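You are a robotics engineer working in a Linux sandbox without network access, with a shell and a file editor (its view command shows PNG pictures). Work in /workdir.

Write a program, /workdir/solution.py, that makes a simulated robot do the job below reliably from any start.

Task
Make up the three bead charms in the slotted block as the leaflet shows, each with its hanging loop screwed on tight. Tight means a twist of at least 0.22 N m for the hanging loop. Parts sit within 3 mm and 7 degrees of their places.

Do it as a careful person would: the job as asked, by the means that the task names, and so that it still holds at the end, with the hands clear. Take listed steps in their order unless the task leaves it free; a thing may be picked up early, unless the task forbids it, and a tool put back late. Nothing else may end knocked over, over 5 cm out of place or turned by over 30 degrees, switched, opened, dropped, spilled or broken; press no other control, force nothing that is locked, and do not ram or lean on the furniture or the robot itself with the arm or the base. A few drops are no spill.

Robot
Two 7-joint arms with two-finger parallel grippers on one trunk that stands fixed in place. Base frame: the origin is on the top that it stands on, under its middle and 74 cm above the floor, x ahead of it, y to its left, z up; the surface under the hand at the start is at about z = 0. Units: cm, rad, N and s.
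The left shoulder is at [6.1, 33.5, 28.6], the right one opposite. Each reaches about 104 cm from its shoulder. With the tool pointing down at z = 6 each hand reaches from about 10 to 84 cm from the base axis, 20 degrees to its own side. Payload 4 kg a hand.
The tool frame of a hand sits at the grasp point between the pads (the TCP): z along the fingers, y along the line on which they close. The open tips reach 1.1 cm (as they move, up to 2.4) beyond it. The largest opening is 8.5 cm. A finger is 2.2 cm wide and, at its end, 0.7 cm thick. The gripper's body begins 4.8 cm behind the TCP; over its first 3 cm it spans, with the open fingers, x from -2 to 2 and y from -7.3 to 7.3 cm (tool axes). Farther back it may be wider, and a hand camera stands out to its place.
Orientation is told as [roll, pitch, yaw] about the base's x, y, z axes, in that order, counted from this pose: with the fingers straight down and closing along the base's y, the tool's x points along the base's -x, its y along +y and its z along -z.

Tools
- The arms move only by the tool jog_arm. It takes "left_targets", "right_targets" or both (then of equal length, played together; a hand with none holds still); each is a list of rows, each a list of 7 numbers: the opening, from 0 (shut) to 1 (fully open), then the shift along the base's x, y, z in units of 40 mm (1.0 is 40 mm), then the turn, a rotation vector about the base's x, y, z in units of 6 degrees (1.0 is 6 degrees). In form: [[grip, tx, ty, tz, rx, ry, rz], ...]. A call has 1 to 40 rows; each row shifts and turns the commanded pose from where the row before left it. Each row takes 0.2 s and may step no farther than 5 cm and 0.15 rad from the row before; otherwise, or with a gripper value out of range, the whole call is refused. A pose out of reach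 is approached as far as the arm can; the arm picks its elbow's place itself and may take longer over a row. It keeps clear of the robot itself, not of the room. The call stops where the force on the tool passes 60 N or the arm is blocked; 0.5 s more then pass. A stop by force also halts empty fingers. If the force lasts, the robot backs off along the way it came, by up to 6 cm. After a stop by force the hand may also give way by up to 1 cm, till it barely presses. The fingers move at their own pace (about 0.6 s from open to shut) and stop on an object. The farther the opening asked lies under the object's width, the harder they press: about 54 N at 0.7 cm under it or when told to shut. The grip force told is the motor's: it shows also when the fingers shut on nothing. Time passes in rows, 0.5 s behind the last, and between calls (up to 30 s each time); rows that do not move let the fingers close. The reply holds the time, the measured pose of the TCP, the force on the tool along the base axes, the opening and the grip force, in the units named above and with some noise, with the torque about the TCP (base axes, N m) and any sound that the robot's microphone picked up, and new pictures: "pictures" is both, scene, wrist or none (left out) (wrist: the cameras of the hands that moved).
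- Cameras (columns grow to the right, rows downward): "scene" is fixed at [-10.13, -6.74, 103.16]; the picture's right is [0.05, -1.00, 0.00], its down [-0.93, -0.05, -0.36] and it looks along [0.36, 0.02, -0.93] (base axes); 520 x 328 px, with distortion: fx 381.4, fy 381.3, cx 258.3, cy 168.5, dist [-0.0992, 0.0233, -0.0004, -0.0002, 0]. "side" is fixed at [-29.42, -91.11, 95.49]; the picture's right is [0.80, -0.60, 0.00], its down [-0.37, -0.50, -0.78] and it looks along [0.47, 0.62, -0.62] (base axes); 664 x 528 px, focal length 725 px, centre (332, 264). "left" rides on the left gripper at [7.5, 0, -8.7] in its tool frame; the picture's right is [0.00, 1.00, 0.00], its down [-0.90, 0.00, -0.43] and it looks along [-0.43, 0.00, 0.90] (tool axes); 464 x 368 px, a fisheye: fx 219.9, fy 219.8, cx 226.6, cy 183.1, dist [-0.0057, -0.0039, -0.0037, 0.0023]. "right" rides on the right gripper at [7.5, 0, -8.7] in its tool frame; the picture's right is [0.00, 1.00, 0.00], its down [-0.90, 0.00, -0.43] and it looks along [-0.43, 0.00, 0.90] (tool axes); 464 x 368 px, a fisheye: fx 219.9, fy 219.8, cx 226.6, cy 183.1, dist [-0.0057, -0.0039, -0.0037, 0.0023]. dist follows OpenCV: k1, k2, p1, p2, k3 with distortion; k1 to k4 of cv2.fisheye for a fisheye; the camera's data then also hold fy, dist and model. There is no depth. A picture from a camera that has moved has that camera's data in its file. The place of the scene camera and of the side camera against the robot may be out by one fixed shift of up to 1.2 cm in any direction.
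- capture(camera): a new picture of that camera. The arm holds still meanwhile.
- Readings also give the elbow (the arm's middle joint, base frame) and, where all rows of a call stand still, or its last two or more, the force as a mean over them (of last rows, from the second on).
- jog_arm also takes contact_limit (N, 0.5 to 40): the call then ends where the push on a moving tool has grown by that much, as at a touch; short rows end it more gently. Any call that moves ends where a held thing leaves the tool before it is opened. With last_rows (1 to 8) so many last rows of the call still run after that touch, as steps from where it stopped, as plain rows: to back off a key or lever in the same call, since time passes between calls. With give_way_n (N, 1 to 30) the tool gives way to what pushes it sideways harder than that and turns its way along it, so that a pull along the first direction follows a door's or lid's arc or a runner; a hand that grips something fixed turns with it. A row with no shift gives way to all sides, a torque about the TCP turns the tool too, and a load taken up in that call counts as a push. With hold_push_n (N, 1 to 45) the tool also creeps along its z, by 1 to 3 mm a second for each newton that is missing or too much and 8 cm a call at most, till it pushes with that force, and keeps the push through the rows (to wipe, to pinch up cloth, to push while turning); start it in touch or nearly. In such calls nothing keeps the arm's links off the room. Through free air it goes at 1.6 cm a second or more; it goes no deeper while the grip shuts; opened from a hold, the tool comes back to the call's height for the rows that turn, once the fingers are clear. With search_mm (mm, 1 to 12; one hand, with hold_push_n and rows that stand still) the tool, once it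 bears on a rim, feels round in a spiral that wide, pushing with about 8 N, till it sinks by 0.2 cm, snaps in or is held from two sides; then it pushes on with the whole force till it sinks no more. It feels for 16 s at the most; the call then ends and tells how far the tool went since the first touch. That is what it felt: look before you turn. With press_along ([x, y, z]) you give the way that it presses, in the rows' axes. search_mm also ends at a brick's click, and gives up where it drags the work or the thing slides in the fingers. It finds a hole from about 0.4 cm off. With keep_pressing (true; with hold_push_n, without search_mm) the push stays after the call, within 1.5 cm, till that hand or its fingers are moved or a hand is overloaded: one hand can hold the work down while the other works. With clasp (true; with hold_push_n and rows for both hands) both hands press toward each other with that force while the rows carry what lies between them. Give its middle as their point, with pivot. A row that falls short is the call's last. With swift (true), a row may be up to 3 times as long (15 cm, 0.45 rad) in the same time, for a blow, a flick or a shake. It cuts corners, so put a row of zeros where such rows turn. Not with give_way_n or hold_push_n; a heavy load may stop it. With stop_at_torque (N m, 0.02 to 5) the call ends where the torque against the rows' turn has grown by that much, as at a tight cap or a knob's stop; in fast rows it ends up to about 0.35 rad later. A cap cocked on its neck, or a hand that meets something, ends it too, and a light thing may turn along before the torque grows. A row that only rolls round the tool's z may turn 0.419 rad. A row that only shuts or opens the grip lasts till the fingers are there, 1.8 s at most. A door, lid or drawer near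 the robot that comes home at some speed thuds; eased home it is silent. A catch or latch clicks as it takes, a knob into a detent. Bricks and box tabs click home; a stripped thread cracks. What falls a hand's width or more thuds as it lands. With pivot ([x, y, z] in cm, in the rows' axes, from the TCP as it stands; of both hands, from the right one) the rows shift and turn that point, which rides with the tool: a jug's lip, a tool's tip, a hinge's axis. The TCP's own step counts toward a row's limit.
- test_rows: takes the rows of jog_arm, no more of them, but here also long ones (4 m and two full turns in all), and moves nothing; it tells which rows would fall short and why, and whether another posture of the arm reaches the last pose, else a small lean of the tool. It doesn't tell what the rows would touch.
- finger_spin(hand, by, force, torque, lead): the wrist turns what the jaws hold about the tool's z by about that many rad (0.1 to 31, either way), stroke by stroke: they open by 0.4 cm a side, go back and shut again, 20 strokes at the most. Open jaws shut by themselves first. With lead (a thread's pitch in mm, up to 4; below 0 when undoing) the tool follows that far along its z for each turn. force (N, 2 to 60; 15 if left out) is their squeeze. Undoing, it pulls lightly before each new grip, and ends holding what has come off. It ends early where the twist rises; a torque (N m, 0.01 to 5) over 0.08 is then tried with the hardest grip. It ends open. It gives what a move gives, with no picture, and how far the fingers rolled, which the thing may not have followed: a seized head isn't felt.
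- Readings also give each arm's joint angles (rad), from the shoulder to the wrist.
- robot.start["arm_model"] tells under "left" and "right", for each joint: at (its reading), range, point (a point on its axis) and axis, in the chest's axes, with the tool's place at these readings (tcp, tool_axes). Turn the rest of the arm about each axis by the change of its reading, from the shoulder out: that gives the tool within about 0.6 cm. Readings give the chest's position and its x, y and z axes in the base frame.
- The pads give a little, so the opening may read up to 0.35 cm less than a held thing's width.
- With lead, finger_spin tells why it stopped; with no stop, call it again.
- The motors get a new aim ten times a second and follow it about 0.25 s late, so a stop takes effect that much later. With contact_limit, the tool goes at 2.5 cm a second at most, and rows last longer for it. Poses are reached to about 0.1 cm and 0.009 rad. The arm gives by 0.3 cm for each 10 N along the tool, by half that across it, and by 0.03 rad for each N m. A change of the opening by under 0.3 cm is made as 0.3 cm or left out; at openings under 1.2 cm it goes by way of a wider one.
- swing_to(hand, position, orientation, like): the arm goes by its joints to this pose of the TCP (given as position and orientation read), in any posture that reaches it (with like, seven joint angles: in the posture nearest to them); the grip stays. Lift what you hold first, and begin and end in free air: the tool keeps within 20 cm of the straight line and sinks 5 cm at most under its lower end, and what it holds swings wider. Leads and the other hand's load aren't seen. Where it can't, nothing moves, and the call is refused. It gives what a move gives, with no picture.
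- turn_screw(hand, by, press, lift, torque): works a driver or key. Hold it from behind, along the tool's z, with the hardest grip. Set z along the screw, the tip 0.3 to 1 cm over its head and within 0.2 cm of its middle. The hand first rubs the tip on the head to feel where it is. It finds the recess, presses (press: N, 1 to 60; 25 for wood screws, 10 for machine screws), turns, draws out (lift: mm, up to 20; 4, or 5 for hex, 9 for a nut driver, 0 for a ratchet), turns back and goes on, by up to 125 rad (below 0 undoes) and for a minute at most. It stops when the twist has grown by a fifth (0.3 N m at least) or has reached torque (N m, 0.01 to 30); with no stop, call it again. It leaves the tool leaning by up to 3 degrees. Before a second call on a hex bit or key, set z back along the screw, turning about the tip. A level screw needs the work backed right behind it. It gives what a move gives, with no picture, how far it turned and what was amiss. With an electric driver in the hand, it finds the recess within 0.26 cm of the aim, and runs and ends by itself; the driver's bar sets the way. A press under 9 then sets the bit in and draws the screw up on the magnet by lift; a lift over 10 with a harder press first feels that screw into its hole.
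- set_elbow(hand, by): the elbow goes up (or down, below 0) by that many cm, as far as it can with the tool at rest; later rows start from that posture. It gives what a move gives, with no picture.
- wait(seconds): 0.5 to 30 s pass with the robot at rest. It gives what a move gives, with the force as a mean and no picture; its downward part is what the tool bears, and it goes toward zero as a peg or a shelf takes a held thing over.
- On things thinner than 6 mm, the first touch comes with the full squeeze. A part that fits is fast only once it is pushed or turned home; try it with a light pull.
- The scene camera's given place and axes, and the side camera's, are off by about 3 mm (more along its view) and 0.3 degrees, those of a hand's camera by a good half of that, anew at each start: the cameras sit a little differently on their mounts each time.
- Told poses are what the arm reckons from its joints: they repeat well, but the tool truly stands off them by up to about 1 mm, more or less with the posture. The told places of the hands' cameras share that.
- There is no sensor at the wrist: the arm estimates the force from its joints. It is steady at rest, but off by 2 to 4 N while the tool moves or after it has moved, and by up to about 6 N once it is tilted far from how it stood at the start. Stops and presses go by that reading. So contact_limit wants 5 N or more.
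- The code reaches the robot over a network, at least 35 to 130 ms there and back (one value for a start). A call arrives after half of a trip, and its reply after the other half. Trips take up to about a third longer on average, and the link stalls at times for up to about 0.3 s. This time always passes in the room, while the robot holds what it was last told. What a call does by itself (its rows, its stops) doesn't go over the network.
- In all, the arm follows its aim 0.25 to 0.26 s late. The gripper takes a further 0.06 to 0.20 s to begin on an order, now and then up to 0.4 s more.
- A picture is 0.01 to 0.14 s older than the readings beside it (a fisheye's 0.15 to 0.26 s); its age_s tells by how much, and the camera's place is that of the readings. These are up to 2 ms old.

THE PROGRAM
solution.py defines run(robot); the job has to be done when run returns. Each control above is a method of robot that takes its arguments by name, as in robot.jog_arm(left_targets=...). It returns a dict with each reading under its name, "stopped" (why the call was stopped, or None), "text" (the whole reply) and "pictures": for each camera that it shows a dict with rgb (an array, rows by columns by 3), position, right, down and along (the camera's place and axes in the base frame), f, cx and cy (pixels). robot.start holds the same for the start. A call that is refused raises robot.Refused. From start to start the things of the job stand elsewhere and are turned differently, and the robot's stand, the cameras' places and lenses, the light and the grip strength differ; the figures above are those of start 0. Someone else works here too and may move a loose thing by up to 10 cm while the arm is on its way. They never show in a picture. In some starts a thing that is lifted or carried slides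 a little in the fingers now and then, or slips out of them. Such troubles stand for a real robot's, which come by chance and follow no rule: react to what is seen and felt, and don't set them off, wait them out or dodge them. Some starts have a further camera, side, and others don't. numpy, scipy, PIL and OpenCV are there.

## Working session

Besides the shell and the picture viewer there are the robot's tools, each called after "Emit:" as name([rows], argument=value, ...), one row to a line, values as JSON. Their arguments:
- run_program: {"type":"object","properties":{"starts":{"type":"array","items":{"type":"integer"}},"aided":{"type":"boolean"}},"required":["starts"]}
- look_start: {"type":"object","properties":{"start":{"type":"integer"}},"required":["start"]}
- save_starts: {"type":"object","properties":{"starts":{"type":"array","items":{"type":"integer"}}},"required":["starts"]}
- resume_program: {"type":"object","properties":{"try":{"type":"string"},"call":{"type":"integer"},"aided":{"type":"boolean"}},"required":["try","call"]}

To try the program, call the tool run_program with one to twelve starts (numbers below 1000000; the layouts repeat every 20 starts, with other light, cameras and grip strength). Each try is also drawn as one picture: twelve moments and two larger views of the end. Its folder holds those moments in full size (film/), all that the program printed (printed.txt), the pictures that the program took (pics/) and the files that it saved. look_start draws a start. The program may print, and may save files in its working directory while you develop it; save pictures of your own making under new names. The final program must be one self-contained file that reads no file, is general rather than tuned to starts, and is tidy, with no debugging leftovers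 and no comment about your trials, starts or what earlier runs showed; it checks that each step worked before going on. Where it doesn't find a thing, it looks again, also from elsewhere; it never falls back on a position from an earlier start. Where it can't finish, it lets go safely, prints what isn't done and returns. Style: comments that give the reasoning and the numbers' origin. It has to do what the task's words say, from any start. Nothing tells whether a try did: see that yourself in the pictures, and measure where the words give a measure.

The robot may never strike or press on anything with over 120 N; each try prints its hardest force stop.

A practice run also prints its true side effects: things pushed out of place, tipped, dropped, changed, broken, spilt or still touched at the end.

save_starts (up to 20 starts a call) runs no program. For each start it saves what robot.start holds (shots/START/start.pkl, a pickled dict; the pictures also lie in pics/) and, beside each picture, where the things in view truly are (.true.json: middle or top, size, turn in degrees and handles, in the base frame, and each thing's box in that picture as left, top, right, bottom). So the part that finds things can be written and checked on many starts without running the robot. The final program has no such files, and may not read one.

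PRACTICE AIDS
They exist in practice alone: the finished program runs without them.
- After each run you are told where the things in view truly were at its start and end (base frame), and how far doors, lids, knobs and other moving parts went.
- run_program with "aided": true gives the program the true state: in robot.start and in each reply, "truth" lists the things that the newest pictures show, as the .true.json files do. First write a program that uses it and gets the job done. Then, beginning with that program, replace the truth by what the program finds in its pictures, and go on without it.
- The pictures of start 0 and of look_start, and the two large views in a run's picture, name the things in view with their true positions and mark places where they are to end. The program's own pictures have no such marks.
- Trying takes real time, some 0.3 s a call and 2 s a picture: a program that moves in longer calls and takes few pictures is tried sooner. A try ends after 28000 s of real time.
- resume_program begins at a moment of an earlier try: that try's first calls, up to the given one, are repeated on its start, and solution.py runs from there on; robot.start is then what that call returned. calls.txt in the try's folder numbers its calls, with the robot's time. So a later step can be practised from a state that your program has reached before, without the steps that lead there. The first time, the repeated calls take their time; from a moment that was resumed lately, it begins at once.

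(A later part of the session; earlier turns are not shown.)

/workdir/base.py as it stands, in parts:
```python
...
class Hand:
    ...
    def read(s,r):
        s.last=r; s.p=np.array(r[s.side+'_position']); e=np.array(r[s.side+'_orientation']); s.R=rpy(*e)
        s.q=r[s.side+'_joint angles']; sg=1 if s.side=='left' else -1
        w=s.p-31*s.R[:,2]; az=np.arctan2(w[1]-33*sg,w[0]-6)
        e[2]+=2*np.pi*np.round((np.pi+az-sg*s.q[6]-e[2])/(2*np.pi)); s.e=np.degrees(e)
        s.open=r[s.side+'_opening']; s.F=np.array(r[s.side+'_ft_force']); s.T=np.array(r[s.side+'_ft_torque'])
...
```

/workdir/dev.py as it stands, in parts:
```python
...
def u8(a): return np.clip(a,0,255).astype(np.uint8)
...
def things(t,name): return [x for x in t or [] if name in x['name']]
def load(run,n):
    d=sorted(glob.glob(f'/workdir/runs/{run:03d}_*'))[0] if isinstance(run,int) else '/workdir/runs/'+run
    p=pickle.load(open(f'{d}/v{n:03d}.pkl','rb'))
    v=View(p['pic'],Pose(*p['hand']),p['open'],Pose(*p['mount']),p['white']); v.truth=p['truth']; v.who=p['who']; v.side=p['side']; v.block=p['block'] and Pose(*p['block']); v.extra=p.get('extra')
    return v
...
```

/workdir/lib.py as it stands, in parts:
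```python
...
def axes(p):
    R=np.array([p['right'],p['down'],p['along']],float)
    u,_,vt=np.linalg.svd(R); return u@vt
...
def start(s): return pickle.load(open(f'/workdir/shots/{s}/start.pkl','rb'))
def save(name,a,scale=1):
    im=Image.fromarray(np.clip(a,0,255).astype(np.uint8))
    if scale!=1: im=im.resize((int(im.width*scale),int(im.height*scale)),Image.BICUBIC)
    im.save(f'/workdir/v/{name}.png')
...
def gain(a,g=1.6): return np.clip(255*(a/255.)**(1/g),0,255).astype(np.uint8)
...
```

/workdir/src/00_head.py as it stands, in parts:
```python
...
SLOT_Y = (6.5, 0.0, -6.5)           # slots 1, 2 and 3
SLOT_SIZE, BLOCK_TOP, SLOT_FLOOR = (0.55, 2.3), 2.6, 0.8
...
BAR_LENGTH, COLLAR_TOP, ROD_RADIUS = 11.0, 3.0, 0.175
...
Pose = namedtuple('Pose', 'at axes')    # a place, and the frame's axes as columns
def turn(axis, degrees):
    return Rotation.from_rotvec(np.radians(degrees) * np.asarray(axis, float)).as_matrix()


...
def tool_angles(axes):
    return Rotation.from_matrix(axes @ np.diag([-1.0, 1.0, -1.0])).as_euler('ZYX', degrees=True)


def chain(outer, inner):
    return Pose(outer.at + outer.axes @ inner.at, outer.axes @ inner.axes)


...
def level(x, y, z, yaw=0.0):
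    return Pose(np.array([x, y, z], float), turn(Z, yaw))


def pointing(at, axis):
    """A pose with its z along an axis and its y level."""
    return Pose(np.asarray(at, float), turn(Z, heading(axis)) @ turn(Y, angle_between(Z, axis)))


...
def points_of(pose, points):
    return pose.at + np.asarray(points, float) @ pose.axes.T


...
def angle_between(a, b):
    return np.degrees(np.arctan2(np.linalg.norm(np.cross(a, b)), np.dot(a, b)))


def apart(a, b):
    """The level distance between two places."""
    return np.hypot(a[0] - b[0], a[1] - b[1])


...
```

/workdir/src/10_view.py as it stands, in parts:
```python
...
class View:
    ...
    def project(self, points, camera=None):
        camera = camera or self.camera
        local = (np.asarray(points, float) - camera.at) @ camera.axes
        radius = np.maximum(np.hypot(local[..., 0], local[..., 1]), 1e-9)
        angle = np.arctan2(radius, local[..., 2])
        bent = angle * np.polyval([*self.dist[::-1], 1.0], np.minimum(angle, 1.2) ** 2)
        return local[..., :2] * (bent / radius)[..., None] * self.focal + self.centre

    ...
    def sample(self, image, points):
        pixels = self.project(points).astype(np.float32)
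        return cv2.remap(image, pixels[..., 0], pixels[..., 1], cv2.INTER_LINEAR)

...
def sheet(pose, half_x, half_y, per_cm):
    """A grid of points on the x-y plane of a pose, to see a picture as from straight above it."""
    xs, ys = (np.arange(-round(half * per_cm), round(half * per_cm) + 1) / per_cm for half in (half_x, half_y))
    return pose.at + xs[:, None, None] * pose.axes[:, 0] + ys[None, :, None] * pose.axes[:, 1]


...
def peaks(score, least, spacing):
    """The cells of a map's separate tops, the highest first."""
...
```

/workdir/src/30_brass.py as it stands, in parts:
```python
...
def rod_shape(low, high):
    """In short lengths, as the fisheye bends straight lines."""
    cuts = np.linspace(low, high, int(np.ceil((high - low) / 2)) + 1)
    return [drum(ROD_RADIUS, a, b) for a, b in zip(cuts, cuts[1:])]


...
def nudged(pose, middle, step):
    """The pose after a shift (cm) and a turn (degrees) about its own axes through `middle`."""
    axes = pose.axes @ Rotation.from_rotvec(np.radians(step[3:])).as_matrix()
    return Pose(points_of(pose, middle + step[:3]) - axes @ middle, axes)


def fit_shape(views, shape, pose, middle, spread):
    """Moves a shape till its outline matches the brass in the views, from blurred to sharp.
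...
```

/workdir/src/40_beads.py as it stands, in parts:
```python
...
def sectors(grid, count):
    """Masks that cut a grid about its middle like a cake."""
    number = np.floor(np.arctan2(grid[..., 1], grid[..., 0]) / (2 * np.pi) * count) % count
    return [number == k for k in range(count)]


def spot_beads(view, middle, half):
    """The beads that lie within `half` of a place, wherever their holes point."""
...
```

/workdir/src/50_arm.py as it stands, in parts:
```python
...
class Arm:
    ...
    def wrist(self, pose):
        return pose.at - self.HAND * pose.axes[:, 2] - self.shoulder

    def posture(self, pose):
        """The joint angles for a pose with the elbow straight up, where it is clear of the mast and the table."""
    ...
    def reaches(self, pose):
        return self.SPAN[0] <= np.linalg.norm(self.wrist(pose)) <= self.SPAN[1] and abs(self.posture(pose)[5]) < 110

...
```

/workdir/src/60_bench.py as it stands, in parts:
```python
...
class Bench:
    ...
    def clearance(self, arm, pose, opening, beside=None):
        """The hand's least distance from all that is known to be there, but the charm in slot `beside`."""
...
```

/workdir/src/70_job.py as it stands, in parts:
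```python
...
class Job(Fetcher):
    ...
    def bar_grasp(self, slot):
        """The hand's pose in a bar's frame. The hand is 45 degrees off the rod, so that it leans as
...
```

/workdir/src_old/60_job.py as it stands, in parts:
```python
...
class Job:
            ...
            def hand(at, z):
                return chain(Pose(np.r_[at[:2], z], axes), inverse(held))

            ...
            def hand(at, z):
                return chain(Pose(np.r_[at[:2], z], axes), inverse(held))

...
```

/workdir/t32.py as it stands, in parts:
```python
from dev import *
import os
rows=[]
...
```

View /workdir/v/a.png

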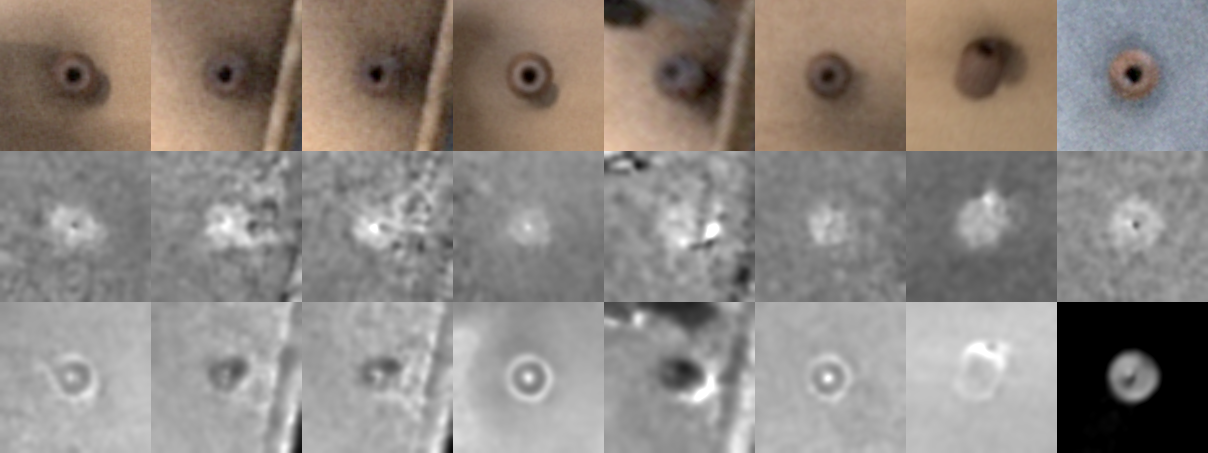

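```bash
cd /workdir && cat > t34.py <<'EOF'
from dev import *
import os
def dark_score(view,middle,half):
    per_cm=8
    cells = sheet(level(*middle[:2], 1.1), half + 2, half + 2, per_cm)
    rgb, seen = view.sample(view.rgb, cells), view.sample(view.clear, cells)
    grid = sheet(level(0, 0, 0), 2.4, 2.4, per_cm); radius = np.linalg.norm(grid, axis=-1)
    def mean(image, mask): return cv2.filter2D(image, -1, np.float32(mask / mask.sum()))
    red, green, blue = cv2.split(np.log(rgb + 12))
    m=(red+blue)/2-green
    inner=mean(m,radius<.7)
    outs=np.array([mean(m,(radius>1.0)&(radius<1.6)&s) for s in sectors(grid,8)])
    sc=inner-np.sort(outs,0)[4:7].mean(0)
    tint=mean(red-blue,radius<.7); yel=mean(green-blue,radius<.7)
    ok=mean(seen,radius<1.1)>.95
    val=mean(rgb.mean(2),radius<.7)/ (mean(rgb.mean(2),(radius>1)&(radius<1.6))+1)
    return [(cells[i,j],sc[i,j],inner[i,j],tint[i,j],yel[i,j],val[i,j]) for i,j in peaks(sc*ok*(tint>-.1),.015,12) if np.abs(cells[i,j]-middle)[:2].max()<=half]
rows=[];miss=[]
for d in sorted(glob.glob('runs/02[1-6]_*')):
    run=os.path.basename(d)
    for f in sorted(glob.glob(d+'/v*.pkl')):
        p=pickle.load(open(f,'rb')); cam=chain(Pose(*p['hand']),Pose(*p['mount'])).at
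        if 'view_down' not in p['who'] or not p['block'] or p['open']<1.5 or 'free_spot' in p['who']: continue
        v=load(run,int(f[-7:-4])); half=14 if cam[2]>21 else 6
        c=dark_score(v,cam*(1,1,0),half)
        B=[s for s in spot_beads(v,cam*(1,1,0),half) if s.name not in('dark','spacer')]
        old=[s for s in spot_beads(v,cam*(1,1,0),half) if s.name=='dark']
        T=[t for t in things(v.truth,'dark') if t['centre'][2]<3]
        for at,*x in c:
            if any(apart(at,b.at)<1.8 for b in B): continue
            t=[t for t in T if apart(t['centre'],at)<1.0]
            o=[s.strength for s in old if apart(s.at,at)<1]
            rows.append((bool(t),run,int(f[-7:-4]),cam[2],at,np.array(x),apart(t[0]['centre'],at) if t else 0,t and t[0]['centre'][2],o[0] if o else 0))
        for t in T:
            u=v.project(np.array(t['centre'])).round().astype(int)
            if np.abs(t['centre']-cam)[:2].max()<half-.5 and 0<u[0]<464 and 0<u[1]<368 and cv2.erode(v.clear,np.ones((21,21)))[u[1],u[0]] and not any(apart(t['centre'],a[0])<1 for a in c): miss.append((run,f[-7:-4],t['centre'],cam.round()))
pickle.dump(rows,open('/tmp/rows.pkl','wb'))
print('missed',miss)
for hi in (0,1):
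  for tr in (True,False):
    A=np.array([np.r_[r[5],r[6]] for r in rows if r[0]==tr and (r[3]>21)==hi]); print('high' if hi else 'low',tr,len(A)); print(np.percentile(A,[0,2,10,50,90,98,100],axis=0).round(3))
EOF
python3 - <<'EOF'
import numpy as np
np.set_printoptions(precision=3)
exec(open('/workdir/t34.py').read().replace("import os","import os; np.set_printoptions(precision=3)"))
EOF
```

```text
Still running in the background as job /tmp/bash_jobs.1000/7739d68285bb (pid 6258).
```

```bash
cd /workdir && nproc && uptime && grep -n -A14 '===== bar1' runs/026_start8/log.txt | cut -c1-220 | head -50
```

```text
2
 04:12:14 up 10:25,  0 users,  load average: 1.08, 0.96, 0.65
16:[88s v9] ===== bar1 78r
17-[102s v10] look fetch_bar/find/view_down/view_from l [24.96 30.52 15.25] [-120.   -0.   -0.] q[  3  -1  -4 142   0  39 -67] F[1.7 0.4 1.3] o3.47
18-[102s v10]    brass [[24.2, 34.9], [24.4, 40.8], [24.1, 28.7], [34.8, 40.9]] [[21.2, 40.9], [20.9, 35.0], [21.0, 29.4]]
19-[110s v11] look find/examine_bar/view_aslant/view_from l [26.63 35.53  8.19] [180. -10.  -0.] q[ -5  21   1 138   2  31   4] F[ 0.4 -0.4  1.4] o3.47
20-[110s v11]    fit_bar <[24.16 34.93  2.19] z[0.99, -0.03, -0.12] h-2> 0.92
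21-[116s v11]    swung l [29.15 41.1  19.99] [-60. -10.   0.] q[-17  -1  15 130 -13  51 -80] F[ 2.6 -1.6 -0.2] o3.47
22-[119s v12] look find/examine_bar/view_aslant/view_from l [29.13 41.08  8.23] [-60. -10.  -0.] q[-25  19  10 142 -34  24 -54] F[ 0.8 -1.2  0.9] o3.47
23-[119s v12]    fit_bar <[24.22 40.76  2.18] z[1.0, -0.01, 0.0] h-1> 0.96
24-[119s v12] found bar <[24.22 40.76  2.18] z[1.0, -0.01, 0.0] h-1> true-est [-0.02 -0.08  0.02] tilt 90 yaw -91.0
25-[119s v12] !!! Setback stand_bar/fetch_bar/fetch_stray_bar it lies out of reach
26-[124s v13] look fetch_bar/find/view_down/view_from l [25.03 30.48 15.35] [-120.    0.   -0.] q[  3  -1  -4 141   0  39 -67] F[ 0.4 -0.8  2.3] o3.47
27-[124s v13]    brass [[24.2, 34.9], [24.4, 40.9], [24.1, 28.7], [35.0, 40.7]] [[21.2, 40.9], [21.0, 35.1], [21.2, 29.4]]
28-[132s v14] look find/examine_bar/view_aslant/view_from l [26.67 35.49  8.2 ] [180. -10.   0.] q[ -5  21   1 138   1  31   5] F[ 2.  -0.5  1.3] o3.47
29-[132s v14]    fit_bar <[24.2  34.94  2.23] z[1.0, -0.03, -0.1] h-1> 0.91
30-[136s v15] look find/examine_bar/view_aslant/view_from l [31.09 40.86  8.2 ] [-135.  -10.   -0.] q[-14  24  10 130 -13  36 -10] F[ 0.5 -1.1  0.2] o3.47
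```

```bash
cd /workdir && cat /tmp/bash_jobs.1000/7739d68285bb/stdout | cut -c1-1500; cat /tmp/bash_jobs.1000/7739d68285bb/stderr
```

```text
missed []
low True 72
[[0.019 0.031 0.197 0.036 0.554 0.023]
 [0.021 0.034 0.207 0.05  0.563 0.037]
 [0.027 0.044 0.227 0.059 0.628 0.073]
 [0.037 0.052 0.287 0.092 0.719 0.138]
 [0.044 0.058 0.349 0.123 0.885 0.226]
 [0.049 0.064 0.372 0.133 0.926 0.296]
 [0.059 0.069 0.391 0.15  0.939 0.344]]
low False 298
[[ 0.015 -0.025 -0.1   -0.158  0.27   0.   ]
 [ 0.015 -0.006 -0.098 -0.082  0.362  0.   ]
 [ 0.015  0.008 -0.081 -0.07   0.494  0.   ]
 [ 0.019  0.02  -0.023 -0.03   0.718  0.   ]
 [ 0.028  0.051  0.349  0.134  1.043  0.   ]
 [ 0.035  0.066  0.453  0.222  1.764  0.   ]
 [ 0.1    0.14   0.476  0.257  1.881  0.   ]]
high True 100
[[0.02  0.033 0.094 0.005 0.428 0.01 ]
 [0.021 0.038 0.178 0.028 0.484 0.037]
 [0.026 0.045 0.194 0.048 0.584 0.082]
 [0.036 0.054 0.275 0.08  0.697 0.154]
 [0.049 0.066 0.342 0.117 0.831 0.293]
 [0.055 0.068 0.395 0.145 0.898 0.357]
 [0.058 0.072 0.42  0.164 0.909 0.551]]
high False 2868
[[ 0.015 -0.038 -0.1   -0.43   0.243  0.   ]
 [ 0.015  0.002 -0.097 -0.095  0.443  0.   ]
 [ 0.016  0.01  -0.076 -0.068  0.621  0.   ]
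 [ 0.02   0.026  0.013 -0.019  0.812  0.   ]
 [ 0.037  0.063  0.343  0.119  1.057  0.   ]
 [ 0.058  0.088  0.43   0.204  1.236  0.   ]
 [ 0.542  0.573  0.759  0.257  1.579  0.   ]]
```

```bash
cd /workdir && cat > t35.py <<'EOF'
from dev import *
np.set_printoptions(precision=3)
rows=pickle.load(open('/tmp/rows.pkl','rb'))
F=[r for r in rows if not r[0] and r[5][0]>.018 and r[5][1]>.028 and .12<r[5][2]<.5 and r[5][4]<1.0]
print(len(F),sum(r[3]<21 for r in F),len({(r[1],r[2]) for r in rows if r[3]>21}))
F.sort(key=lambda r:-r[5][0])
lo=[r for r in F if r[3]<21][:24]; hi=[r for r in F if r[3]>21]
hi=hi[::max(1,len(hi)//36)][:36]
ims=[]
for r in lo+hi:
    v=load(r[1],r[2]); rgb=v.sample(v.rgb,sheet(level(*r[4]),2.5,2.5,20)); im=gain(u8(rgb*150/np.percentile(rgb,90)),1.3)
    cv2.putText(im,f'{r[3]:.0f} {r[5][0]*1000:.0f} {r[5][1]*1000:.0f} o{r[8]:.1f}',(1,10),0,.36,(0,255,0),1); ims.append(im)
save('a',grid(ims,12))
for r in rows:
    if r[0] and (r[5][0]<.026 or r[8]<1.3): print(r[1],r[2],r[3].round(),r[5],r[7],round(r[8],1))
EOF
python3 t35.py
```

```text
361 15 597
024_start0 24 24.0 [0.022 0.043 0.203 0.058 0.802] 1.2 2.0
024_start2 31 16.0 [0.025 0.038 0.28  0.102 0.806] 1.2 2.4
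024_start3 20 24.0 [0.025 0.049 0.217 0.059 0.83 ] 1.2 1.9
024_start3 25 16.0 [0.023 0.048 0.233 0.068 0.735] 1.2 1.7
024_start3 33 16.0 [0.023 0.047 0.279 0.093 0.697] 1.2 2.4
024_start3 45 24.0 [0.026 0.051 0.224 0.061 0.845] 1.2 1.9
024_start3 47 24.0 [0.023 0.048 0.311 0.107 0.692] 1.2 2.4
024_start5 32 16.0 [0.036 0.055 0.356 0.123 0.671] 1.2 0
025_start1 40 24.0 [0.026 0.044 0.203 0.057 0.881] 1.2 0
025_start1 61 15.0 [0.034 0.049 0.237 0.069 0.939] 1.2 0
025_start3 24 24.0 [0.022 0.047 0.233 0.07  0.763] 1.2 1.9
025_start3 25 15.0 [0.02  0.043 0.197 0.055 0.886] 1.2 1.6
025_start3 27 24.0 [0.025 0.051 0.181 0.04  0.868] 1.2 1.8
026_start0 25 24.0 [0.021 0.04  0.188 0.054 0.721] 1.2 2.0
026_start1 25 15.0 [0.032 0.049 0.254 0.078 0.832] 1.2 0
026_start3 24 24.0 [0.025 0.05  0.192 0.046 0.898] 1.2 1.9
026_start3 24 24.0 [0.021 0.033 0.265 0.1   0.506] 1.2 2.2
026_start3 25 15.0 [0.019 0.044 0.212 0.062 0.892] 1.2 1.8
026_start3 29 15.0 [0.026 0.049 0.314 0.109 0.708] 1.2 2.9
026_start8 41 24.0 [0.04  0.065 0.191 0.031 0.655] 0.7 0
026_start8 41 24.0 [0.02  0.042 0.094 0.005 0.872] 1.2 0
026_start8 43 24.0 [0.045 0.061 0.275 0.076 0.652] 0.7 0
026_start8 44 24.0 [0.055 0.067 0.274 0.07  0.676] 0.7 0
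026_start8 69 18.0 [0.059 0.069 0.209 0.036 0.678] 0.7 0
026_start8 89 24.0 [0.032 0.061 0.178 0.028 0.757] 0.7 0
026_start8 93 24.0 [0.035 0.062 0.193 0.034 0.647] 0.7 0
026_start8 94 20.0 [0.048 0.064 0.265 0.068 0.647] 0.7 0
026_start8 97 24.0 [0.037 0.05  0.246 0.073 0.799] 0.7 0
026_start8 99 26.0 [0.05  0.059 0.245 0.064 0.678] 0.7 0
026_start8 128 24.0 [0.034 0.058 0.167 0.025 0.815] 0.7 0
026_start8 129 20.0 [0.041 0.061 0.281 0.08  0.662] 0.7 1.0
026_start8 132 24.0 [0.037 0.062 0.292 0.084 0.646] 0.7 0
026_start8 135 26.0 [0.054 0.067 0.271 0.069 0.659] 0.7 0
026_start8 136 20.0 [0.035 0.055 0.254 0.073 0.621] 0.7 1.2
```

View /workdir/v/a.png

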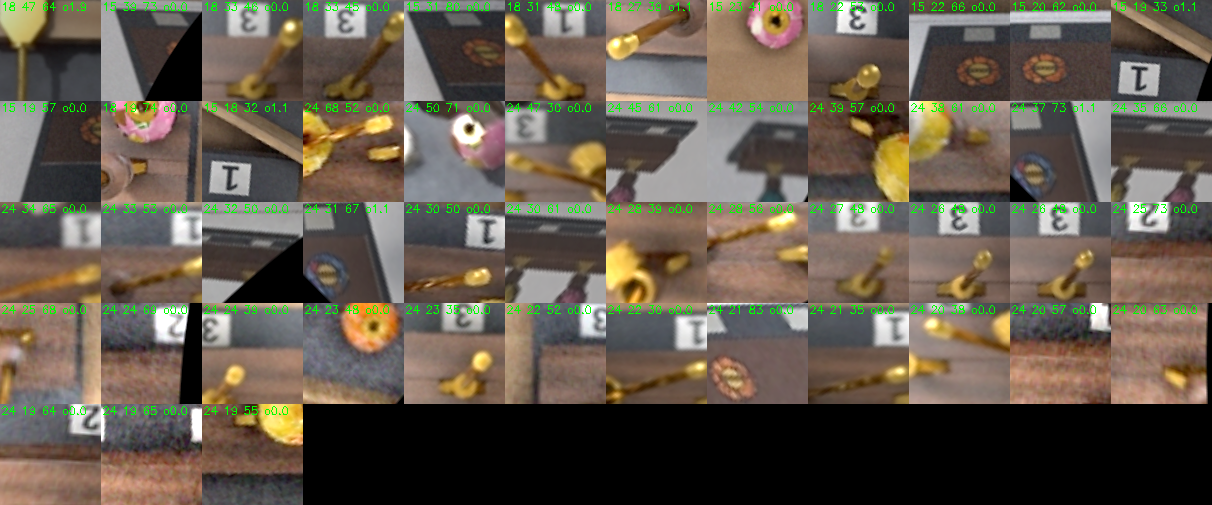

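```bash
cd /workdir && ls shots/8 shots/8/pics; python3 - <<'EOF'
import json,glob
t=json.load(open(sorted(glob.glob('/workdir/shots/8/pics/*scene*.true.json'))[0]))
print(str(t)[:900])
EOF
grep -h 'calibrate left True' runs/02[3-6]*/log.txt | cut -c1-90; ls runs; sed -n 1,25p t24.py | cut -c1-160
```

```text
shots/8:
pics
start.pkl

shots/8/pics:
000_left.json
000_left.png
000_left.true.json
000_right.json
000_right.png
000_right.true.json
000_scene.json
000_scene.png
000_scene.true.json
000_side.json
000_side.png
000_side.true.json
{'time_s': 0.0, 'things': [{'name': 'charm bar', 'centre': [29.7, 40.6, 2.2], 'size': [2.2, 1.0, 11.0], 'yaw': -91.0, 'tilt': 90, 'foot_top_z': [1.7, 2.7], 'box': [120, 180, 130, 221]}, {'name': 'dark wooden bead', 'centre': [27.6, -12.5, 1.2], 'size': [1.6, 1.6, 1.4], 'yaw': 148.0, 'tilt': 0, 'foot_top_z': [0.5, 1.9], 'box': [322, 168, 328, 176]}, {'name': 'confetti bead', 'centre': [23.2, -6.6, 1.8], 'size': [2.7, 2.7, 2.5], 'yaw': 168.0, 'tilt': 0, 'foot_top_z': [0.5, 3.0], 'box': [302, 186, 313, 197]}, {'name': 'spacer disc', 'centre': [31.9, -18.4, 1.0], 'size': [2.2, 2.2, 0.9], 'yaw': -172.0, 'tilt': 0, 'foot_top_z': [0.5, 1.4], 'box': [338, 150, 347, 158]}, {'name': 'confetti bead', 'centre': [20.2, -20.7, 1.8], 'size': [2.7, 2.7, 2.5], 'yaw': -152.0, 'tilt': 0, 'foot_top_z': [0.5, 3.0], 'box': [358, 188, 368, 197]}, {'name': 'charm bar', 'centre': [29.6, 34.8, 2.2], 'size': [2.2,
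[54s v5] calibrate left True <[27.68  1.02 -0.01] z[0.0, 0.0, 1.0] h0>
[57s v4] calibrate left True <[32.68 -9.03  0.01] z[0.0, 0.0, 1.0] h-0>
[49s v4] calibrate left True <[37.7   1.01 -0.05] z[0.0, 0.0, 1.0] h0>
[54s v4] calibrate left True <[32.7  -8.95 -0.01] z[0.0, 0.0, 1.0] h-0>
[55s v5] calibrate left True <[27.68  1.01 -0.02] z[0.0, 0.0, 1.0] h0>
[57s v4] calibrate left True <[32.68 -9.02 -0.01] z[0.0, 0.0, 1.0] h-0>
[54s v4] calibrate left True <[32.77 -8.97 -0.02] z[0.0, 0.0, 1.0] h0>
[49s v4] calibrate left True <[37.69  1.01 -0.04] z[0.0, 0.0, 1.0] h-0>
[54s v4] calibrate left True <[32.69 -8.95 -0.02] z[0.0, 0.0, 1.0] h0>
[57s v5] calibrate left True <[27.79 10.99 -0.02] z[0.0, 0.0, 1.0] h0>
002_start0
003_start0
004_start0
005_start0
006_start0
007_start0
008_start0
009_start0
010_start0
011_start0
012_start0
013_start3
013_start4
013_start5
013_start8
014_start4
015_start4
016_start4
017_start4
018_start4
019_start4
020_start4
021_start0
022_start4
023_start4
024_start0
024_start1
024_start2
024_start3
024_start5
024_start6
025_start0
025_start1
025_start3
025_start6
026_start0
026_start1
026_start10
026_start3
026_start6
026_start8
from dev import *
import time
np.set_printoptions(suppress=True,precision=2)
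for s in (2,5):
    run=f'024_start{s}'
    for f in sorted(glob.glob(f'runs/{run}/v*.pkl')):
        n=int(f[-7:-4]); v=load(run,n)
        if v.side=='left' and n>8: print(n,v.who[-2:],v.hand.at.round(1),tool_angles(v.hand.axes).round(),v.camera.at.round(1))
    break
```

```bash
cd /workdir && cat > lay.py <<'EOF'
from dev import *
import json
def layout(s):
    T={}
    for f in sorted(glob.glob(f'/workdir/shots/{s}/pics/*.true.json')):
        for t in json.load(open(f))['things']: T[(t['name'],*t['centre'])]=t
    return list(T.values())
class Fake:
    def __init__(self,s): self.start=lib.start(s)
    class Refused(Exception): pass
if __name__=='__main__':
    for s in range(20):
        T=layout(s); st=lib.start(s)
        B=[t for t in T if 'bar' in t['name']]
        print(s,np.round(st['chest position'],1),[(*t['centre'][:2],t['yaw']) for t in B],[tuple(t['centre'][:2]) for t in T if 'loop' in t['name']],{t['name'] for t in T}-{'charm bar','dark wooden bead','confetti bead','spacer disc','hanging loop'})
EOF
python3 lay.py
```

```text
0 [ 0.   0.  28.6] [(32.0, 32.3, -89.0), (32.0, 26.4, -89.0), (32.1, 20.6, -89.0)] [(23.3, 32.1)] set()
1 [ 0.  -0.  28.6] [(34.7, 21.4, -85.0), (35.2, 15.6, -85.0), (35.7, 9.7, -85.0)] [(26.1, 20.6)] set()
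2 [ 0.  -0.  28.6] [(39.6, 30.9, -90.0), (39.6, 25.1, -90.0), (39.6, 19.2, -90.0)] [(30.9, 30.9)] set()
3 [-0.   0.  28.6] [(39.4, 32.9, -90.0), (39.4, 27.0, -90.0), (39.4, 21.2, -90.0)] [(30.7, 32.8)] set()
4 [-0.  -0.  28.6] [(29.7, 44.0, -87.0), (30.1, 38.2, -87.0), (30.4, 32.4, -87.0)] [(21.1, 43.5)] set()
5 [ 0.  -0.  28.6] [(32.9, 32.8, -99.0), (32.0, 27.1, -99.0), (31.0, 21.3, -99.0)] [(24.4, 34.2)] set()
6 [-0.  -0.  28.6] [(36.3, 23.7, -93.0), (35.9, 17.8, -93.0), (35.6, 12.0, -93.0)] [(27.6, 24.1)] set()
7 [ 0.  -0.  28.6] [(30.5, 32.1, -90.0), (30.5, 26.2, -90.0), (30.5, 20.4, -90.0)] [(21.8, 32.0)] set()
8 [ 0.   0.  28.6] [(29.7, 40.6, -91.0), (29.6, 34.8, -91.0), (29.5, 28.9, -91.0)] [(21.0, 40.7)] set()
9 [ 0.  -0.  28.6] [(32.5, 38.5, -94.0), (32.1, 32.6, -94.0), (31.6, 26.8, -94.0)] [(23.9, 39.1)] set()
10 [ 0.  -0.  28.6] [(35.4, 22.1, -88.0), (35.5, 16.2, -88.0), (35.7, 10.4, -88.0)] [(26.7, 21.8)] set()
11 [-0.   0.  28.6] [(30.7, 33.8, -85.0), (31.3, 28.0, -85.0), (31.8, 22.1, -85.0)] [(22.1, 32.9)] set()
12 [ 0.   0.  28.6] [(32.5, 32.3, -97.0), (31.7, 26.5, -97.0), (31.0, 20.7, -97.0)] [(23.9, 33.4)] set()
13 [-0.   0.  28.6] [(32.3, 36.1, -97.0), (31.6, 30.3, -97.0), (30.9, 24.5, -97.0)] [(23.7, 37.1)] set()
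14 [-0.   0.  28.6] [(31.5, 21.5, -87.0), (31.9, 15.6, -87.0), (32.2, 9.8, -87.0)] [(22.9, 20.9)] set()
15 [ 0.  -0.  28.6] [(36.6, 34.8, -87.0), (36.8, 28.9, -87.0), (37.1, 23.1, -87.0)] [(27.9, 34.3)] set()
16 [-0.  -0.  28.6] [(30.0, 33.2, -84.0), (30.6, 27.4, -84.0), (31.1, 21.6, -84.0)] [(21.4, 32.3)] set()
17 [-0.   0.  28.6] [(31.1, 26.4, -95.0), (30.6, 20.6, -95.0), (30.1, 14.8, -95.0)] [(22.4, 27.0)] set()
18 [ 0.  -0.  28.6] [(31.4, 31.8, -95.0), (30.8, 25.9, -95.0), (30.3, 20.1, -95.0)] [(22.7, 32.5)] set()
19 [-0.  -0.  28.6] [(36.8, 36.4, -86.0), (37.2, 30.5, -86.0), (37.7, 24.7, -86.0)] [(28.2, 35.6)] set()
```

```bash
cd /workdir && cat > t36.py <<'EOF'
from lay import *
for s in range(20):
    T=layout(s); B=[t for t in T if 'bar' in t['name']]
    m=np.mean([t['centre'] for t in B],0)
    bx=min((27.7,32.7,37.7),key=lambda x:abs(m[0]-3-x)); by=min((-9,1,11),key=lambda y:abs(m[1]-25-y))
    if s==4: by=13
    J=Job(Fake(s)); J.block=J.left.block=J.right.block=level(bx,by,0)
    out=[]
    for slot in range(3):
        g=J.bar_grasp(slot); sw=tool_angles(g.axes)[0]; o=[]
        for t in B:
            d=turn(Z,t['yaw']+90)@X; bar=pointing(np.array(t['centre'])-5.5*d,d); h=chain(bar,g); a=J.left
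            ok=a.reaches(h) and J.clearance(a,h,1.6)>0
            o.append('ok' if ok else f'[w{np.linalg.norm(a.wrist(h)):.0f} q{a.posture(h).round()} c{J.clearance(a,h,1.6):.1f}]')
        out.append(f'sw{sw:.0f} '+' '.join(o))
    print(s,bx,by,' | '.join(out))
EOF
python3 t36.py; grep -h 'calibrate left' runs/023_start4/log.txt runs/022_start4/log.txt| head -2
```

```text
0 27.7 1 sw2 ok ok ok | sw0 ok ok ok | sw0 ok ok ok
1 32.7 -9 sw0 ok ok ok | sw0 ok ok ok | sw0 ok ok ok
2 37.7 1 sw0 ok ok ok | sw0 ok ok ok | sw0 ok ok ok
3 37.7 1 sw0 ok ok ok | sw0 ok ok ok | sw0 ok ok ok
4 27.7 13 sw32 [w48 q[  0.  57.   0. 100.  20.  74. 148.] c-1.1] [w49 q[  7.  58.   0.  98.  14.  76. 146.] c-1.1] [w50 q[ 14.  59.   0.  95.   9.  79. 143.] c-1.9] | sw14 ok ok ok | sw0 ok ok ok
5 27.7 1 sw2 ok ok ok | sw0 ok ok ok | sw0 ok ok ok
6 32.7 -9 sw0 ok ok ok | sw0 ok ok ok | sw0 ok ok ok
7 27.7 1 sw2 ok ok ok | sw0 ok ok ok | sw0 ok ok ok
8 27.7 11 sw26 [w47 q[  4.  56.   0. 102.  17.  72. 154.] c-0.3] [w48 q[ 11.  56.   0. 101.  11.  73. 151.] c-0.3] [w49 q[ 18.  57.   0.  98.   6.  76. 148.] c-2.9] | sw10 ok ok ok | sw0 ok ok ok
9 27.7 11 sw26 [w49 q[  7.  57.   0.  97.  16.  76. 154.] c-0.3] [w50 q[ 14.  57.   0.  95.  11.  77. 152.] c-0.7] [w51 q[ 21.  58.   0.  92.   5.  80. 149.] c-6.5] | sw10 ok ok [w50 q[ 14.  55.   0.  97.   0.  74. 166.] c-0.8] | sw0 ok ok ok
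10 32.7 -9 sw0 ok ok ok | sw0 ok ok ok | sw0 ok ok ok
11 27.7 1 sw2 ok ok ok | sw0 ok ok ok | sw0 ok ok ok
12 27.7 1 sw2 ok ok ok | sw0 ok ok ok | sw0 ok ok ok
13 27.7 1 sw2 ok ok ok | sw0 ok ok ok | sw0 ok ok ok
14 27.7 -9 sw0 ok ok ok | sw0 ok ok ok | sw0 ok ok ok
15 32.7 1 sw0 ok ok ok | sw0 ok ok ok | sw0 ok ok ok
16 27.7 1 sw2 ok ok ok | sw0 ok ok ok | sw0 ok ok ok
17 27.7 -9 sw0 ok ok ok | sw0 ok ok ok | sw0 ok ok ok
18 27.7 1 sw2 ok ok ok | sw0 ok ok ok | sw0 ok ok ok
19 32.7 1 sw0 ok ok ok | sw0 ok ok ok | sw0 ok ok ok
```

```bash
cd /workdir && ls runs/022_start4 runs/020_start4 | grep -v pkl | head -30; for r in 019 020 022 023; do echo == $r; grep -n -i -m12 'bar' runs/${r}_start4/log.txt | cut -c1-200; done 2>&1 | head -70; grep -n -B3 -A22 'def bar_grasp\|swing in' src_old/*.py | cut -c1-170 | head -70
```

```text
runs/020_start4:
calls.txt
film
film.png
log.txt
pics
printed.txt
solution.py

runs/022_start4:
calls.txt
film
film.png
log.txt
pics
printed.txt
solution.py
== 019
== 020
== 022
== 023
src_old/60_job.py-125-
src_old/60_job.py-126-    # ---- bars
src_old/60_job.py-127-
src_old/60_job.py:128:    def bar_grasp(self, slot):
src_old/60_job.py-129-        """The hand's pose in a bar's frame. The hand is 45 degrees off the rod, so that it leans as
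src_old/60_job.py-130-        much one way over the lying bar as the other way over the standing one. For a slot near the
src_old/60_job.py-131-        shoulder it is also swung round the rod, which takes the wrist away from the shoulder."""
src_old/60_job.py:132:        for swing in range(0, 41, 2):
src_old/60_job.py-133-            # The lower finger must clear the tray's floor, so a swung hand holds the rod nearer its tips.
src_old/60_job.py-134-            room = RAIL_Z - TRAY_FLOOR - 0.3 - 1.5 * np.sin(np.radians(swing))
src_old/60_job.py-135-            depth = finger_reach(0) + 1.1 - room / np.cos(np.radians(swing)) / np.sqrt(0.5)
src_old/60_job.py-136-            axes = tool_axes(swing, -45)
src_old/60_job.py-137-            grasp = Pose(5.0 * Z - depth * axes[:, 2], axes)
src_old/60_job.py-138-            if self.left.reaches(chain(self.seat(self.left, slot), grasp)):
src_old/60_job.py-139-                return grasp
src_old/60_job.py-140-        raise Trouble(f'slot {slot + 1} is out of reach')
src_old/60_job.py-141-
src_old/60_job.py-142-    def find_bar(self):
src_old/60_job.py-143-        arm = self.left
src_old/60_job.py-144-        for x, y in ((0, 26), (0, 38), (-10, 20), (-10, 0), (0, 50)):
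src_old/60_job.py-145-            view = self.view_down(arm, points_of(arm.block, (x, y, 0)), 25)
src_old/60_job.py-146-            bars = [fit_shape([view], BAR_SHAPE, bar, (0, 0, 4), (0, 0.5, 0.5, 5, 0, 0))
src_old/60_job.py-147-                    for bar in spot_brass(view, RAIL_Z)[0]] if view else []
src_old/60_job.py-148-            bars = [bar for bar, quality in bars if quality > 0.6]
src_old/60_job.py-149-            if bars:
src_old/60_job.py-150-                return min(bars, key=lambda bar: bar.at[1])
src_old/60_job.py-151-        raise Trouble('no loose bar was found')
src_old/60_job.py-152-
src_old/60_job.py-153-    def pick_bar(self, grasp):
src_old/60_job.py-154-        """Returns the bar's pose in the hand, or None if the hand did not get it."""
```

```bash
cd /workdir && for r in 014 015 016 017 018 019 020; do echo == $r $(wc -l < runs/${r}_start4/calls.txt); head -c 500 runs/${r}_start4/printed.txt | head -6 | cut -c1-200; done; head -30 runs/015_start4/log.txt | cut -c1-200
```

```text
== 014
Traceback (most recent call last):
  File "solution.py", line 1073, in run
    try: _run(robot)
         ~~~~^^^^^^^
  File "solution.py", line 1030, in run
    Job(robot).run()
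== 015 7
Traceback (most recent call last):
  File "solution.py", line 1073, in run
    try: _run(robot)
         ~~~~^^^^^^^
  File "solution.py", line 1030, in run
    Job(robot).run()
== 016 50
Not done: the left arm cannot get to [26.2 16.8 10.4]
sim 95.2 real 71 views 11
== 017 572
sim 780.2 real 667 views 61
== 018 621
Traceback (most recent call last):
  File "solution.py", line 1072, in run
    try: _run(robot)
         ~~~~^^^^^^^
  File "solution.py", line 1117, in _run
    try: experiment(restore(robot))
== 019 666
sim 881.8 real 196 views 18
== 020 885
Traceback (most recent call last):
  File "solution.py", line 1260, in run
    try: _run(robot)
         ~~~~^^^^^^^
  File "solution.py", line 1278, in _run
    try: experiment(restore(robot))bash: runs/014_start4/calls.txt: No such file or directory
```

```bash
cd /workdir && sed -n 1,45p runs/017_start4/log.txt | cut -c1-230; cat runs/017_start4/printed.txt | head -20 | cut -c1-300
```

```text
[4s v-1] swing l [35.01 33.01 27.02] [180.   0.   0.] [ -0.   0.   0. 113.   0.  66.   0.]
[10s v-1]    -> 0.04 [  9.   0.   9. 114.   0.  66.   0.]
[14s v-1] swing r [ 35.08 -33.07  26.98] [180.   0.   0.] [ -0.   1.   0. 113.   0.  66.   0.]
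[23s v-1]    -> 0.06 [-21.   1. -20. 113.   0.  66.  -0.]
[24s v-1] swing l [33. 10. 27.] [180.   0.   0.] [ 40.   9.   0. 104.   0.  67. -40.]
[27s v-1]    -> 0.06 [ 38.   9.  -3. 104.   1.  67. -41.]
[28s v0] look l ['_run_code', 'find_block'] [33. 10. 27.] [-180.    0.    0.] [ 38   9  -3 104   0  67 -41]
[30s v0] swing l [23.22 13.65 17.5 ] [135. -12.   0.] [ 48.  13.   0. 121.   0.  58.  -3.]
[32s v0]    -> 0.03 [ 47.  13.  -1. 120.   0.  58.  -3.]
[34s v1] look l ['find_block', 'calibrate'] [23.2 13.7 15.7] [135. -12.   0.] [ 46  15  -1 122   0  55  -2]
[39s v2] look l ['find_block', 'calibrate'] [29.  12.   7.9] [15.  0. -0.] [ 21  27 -27 129  25  29  97]
[44s v3] look l ['find_block', 'calibrate'] [23.2 13.6  7.9] [135.  -0.   0.] [ 52  20   6 139  -6  22   3]
[48s v4] look l ['find_block', 'calibrate'] [24.7  7.8  7.9] [-105.    0.    0.] [ 84  28  42 130 -35  33 -90]
[50s v4] swing l [30. 46. 22.] [180.   0.   0.] [-28.   2.   0. 122.   0.  56.  28.]
[57s v4]    -> 0.05 [-22.   2.   7. 122.   0.  56.  28.]
[59s v4] swing r [24.16  7.92 17.5 ] [-116.  -12.    0.] [66. 35.  0. 85.  0. 73. -2.]
[63s v4]    -> 0.06 [65. 34. -1. 85.  0. 72. -2.]
[65s v5] look r ['find_block', 'calibrate'] [24.2  7.8 15.8] [-116.  -12.    0.] [65 36 -1 86  0 70 -2]
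[70s v6] look r ['find_block', 'calibrate'] [23.7 14.   7.9] [124.   0.  -0.] [  87   43   29   94  -25   50 -104]
[74s v7] look r ['find_block', 'calibrate'] [24.  8.  8.] [-116.    0.    0.] [ 63  36  -5 104   5  41  -6]
[79s v8] look r ['find_block', 'calibrate'] [29.1 11.3  8.1] [ 3. -0.  0.] [ 41  46 -36  92  33  52  94]
[80s v8] swing r [ 30. -46.  22.] [180.   0.   0.] [-28.   2.   0. 122.   0.  56.  28.]
[85s v8]    -> 0.06 [-25.   2.   4. 122.  -0.  56.  29.]
[86s v8] swing l [23.97 30.39 21.97] [-120.    0.    0.] [  8. -11.   0. 134.   0.  57. -68.]
[92s v8]    -> 0.07 [  8. -12.  -0. 134.  -0.  58. -68.]
[94s v9] look l ['view_down', 'view_from'] [23.9 30.4 16. ] [-120.    0.    0.] [  7  -4  -1 142   0  41 -68]
[95s v9] swing l [31.61 31.72 16.01] [27. 39. 35.] [ 11.  43.   0.  97.   0.  91. 142.]
[107s v9]    -> 0.06 [  9.  43.  -3.  97.   8.  91. 149.]
[109s v10] look l ['stand_bar', 'pick_bar'] [31.6 31.6  7.7] [27. 40. 34.] [ 10  52  -3  98   9  81 148]
[109s v10] bar <[25.02 31.98  2.2 ] z[0.998, 0.069, 0.0] h3.9> 0.96
[121s v10] swing l [26.19 16.77 20.  ] [ 25. -45.   1.] [ 89.  15.   0. 136.   0.  52.  66.]
[128s v10]    -> 0.09 [112.  15.  28. 137.  43.  56.  38.]
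[132s v11] look l ['_run_code', 'stand_bar'] [26.2 16.8 10.4] [ 26. -45.   0.] [111  36  30 143  51  33  21]
[132s v11]    HELD bar true-pred [ 0.    0.02 -0.07] tool [0.04 0.02 0.06] tilt 1 yaw -86.00 open 0.35
[139s v11] sunk [-0.    0.08  0.13]
[141s v12] look l ['_run_code', 'stand_bar'] [23.6 15.7 10.4] [ 26. -45.   0.] [113  36  25 141  46  37  21]
[143s v12] swing l [23.97 30.39 17.5 ] [-120.    0.    0.] [  8.  -6.   0. 140.   0.  46. -68.]
[148s v12]    -> 0.06 [  8.  -6.  -0. 140.   0.  46. -68.]
[150s v13] look l ['view_down', 'view_from'] [23.9 30.4 16.1] [-120.    0.    0.] [  8  -4   0 142   0  41 -68]
[152s v13] swing l [30.97 38.04 16.07] [13. 44. 14.] [ -3.  39.   0. 100.   0.  87. 150.]
[164s v13]    -> 0.05 [-14.  41. -16. 100.  13.  88. 163.]
[166s v14] look l ['stand_bar', 'pick_bar'] [31.  38.1  7.5] [13. 44. 14.] [-13  50 -16 101  16  77 160]
[166s v14] bar <[24.67 37.88  2.2 ] z[0.999, 0.054, 0.0] h3.1> 0.96
[178s v14] swing l [26.35 10.85 20.  ] [ 10. -45.  -0.] [ 93.  15.   0. 136.   0.  41.  77.]
[186s v14]    -> 0.03 [103.  14.  13. 137.  54.  54.  37.]
sim 780.2 real 667 views 61
```

```bash
cd /workdir && cat > t37.py <<'EOF'
from dev import *
E=[]
for run in ('026_start1','026_start0','026_start3','026_start6','026_start10','026_start8'):
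    k=0
    for f in sorted(glob.glob(f'runs/{run}/v*.pkl')):
        if pickle.load(open(f,'rb'))['who'][-2:]!=['thread_bead','check_hold']: continue
        v=load(run,int(f[-7:-4]))
        t=min(things(v.truth,'bar'),key=lambda t:apart(t['centre'],v.hand.at+2.5*v.hand.axes[:,0])) ; slot=int(np.argmin([abs(v.block.at[1]+y-t['centre'][1]) for y in SLOT_Y]))
        top=max([3.8]+[x['centre'][2]+{'d':.7,'s':.45,'c':1.25}[x['name'][0]] for x in v.truth if apart(x['centre'],t['centre'])<.8 and 'bar' not in x['name'] and x['centre'][2]<12])
        seat=chain(v.block,level(0,SLOT_Y[slot],SLOT_FLOOR))
        fits=[fit_shape([v],rod_shape(top-SLOT_FLOOR+.3,BAR_LENGTH),nudged(seat,Z*.9,np.array([0,0,0,0,a,0])),(0,0,.9),(0,0,0,0,3,0)) for a in (0,-3,3)]
        p,q=max(fits,key=lambda f:f[1]-.02*angle_between(f[0].axes[:,2],Z)); tip=points_of(p,(0,0,11))-points_of(seat,(0,0,11))
        E.append((tip[0],q,fits[0][1]))
        if t['tilt'] or np.abs(tip[:2]).max()>.1 or q<.5: print(run,k,top,t['tilt'],tip[:1],np.array([f[1] for f in fits]),round(tool_angles(v.hand.axes)[0]))
        k+=1
print(len(E),np.percentile(E,[0,10,50,90,100],axis=0))
EOF
python3 t37.py
```

```text
026_start1 0 3.8 0 [-0.14] [0.52 0.53 0.52] -130
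026_start1 1 3.8 4 [-0.66] [ 0.87  0.87 -2.54] -140
026_start1 3 5.2 0 [-0.18] [0.62 0.62 0.62] -130
026_start1 4 3.8 1 [-0.19] [0.65 0.65 0.65] -140
026_start1 9 8.549999999999999 0 [-0.13] [0.87 0.87 0.87] -130
026_start0 0 3.8 0 [0.1] [0.62 0.62 0.62] -120
026_start0 2 3.8 0 [0.09] [0.46 0.46 0.43] -130
026_start0 3 5.2 0 [0.1] [0.72 0.72 0.74] -120
026_start0 5 5.2 0 [0.09] [0.4  0.4  0.38] -130
026_start0 8 7.75 0 [0.08] [0.49 0.5  0.5 ] -130
026_start0 9 8.549999999999999 0 [0.1] [0.77 0.77 0.76] -120
026_start3 4 5.2 0 [-0.11] [0.77 0.77 0.77] -130
026_start3 10 8.549999999999999 0 [-0.12] [0.66 0.66 0.68] -130
026_start6 0 3.8 0 [-0.11] [0.72 0.72 0.71] -131
026_start10 2 3.8 0 [0.02] [0.38 0.39 0.38] -140
026_start10 5 5.2 0 [0.03] [0.34 0.34 0.34] -140
026_start10 10 8.549999999999999 0 [0.] [0.41 0.41 0.41] -140
026_start10 11 8.549999999999999 0 [-0.] [0.14 0.1  0.12] -150
026_start8 0 3.8 0 [0.1] [0.36 0.37 0.33] -120
026_start8 1 3.8 0 [0.09] [0.45 0.45 0.46] -120
62 [[-0.66  0.14  0.14]
 [-0.11  0.46  0.46]
 [ 0.01  0.68  0.68]
 [ 0.09  0.81  0.81]
 [ 0.1   0.93  0.93]]
```

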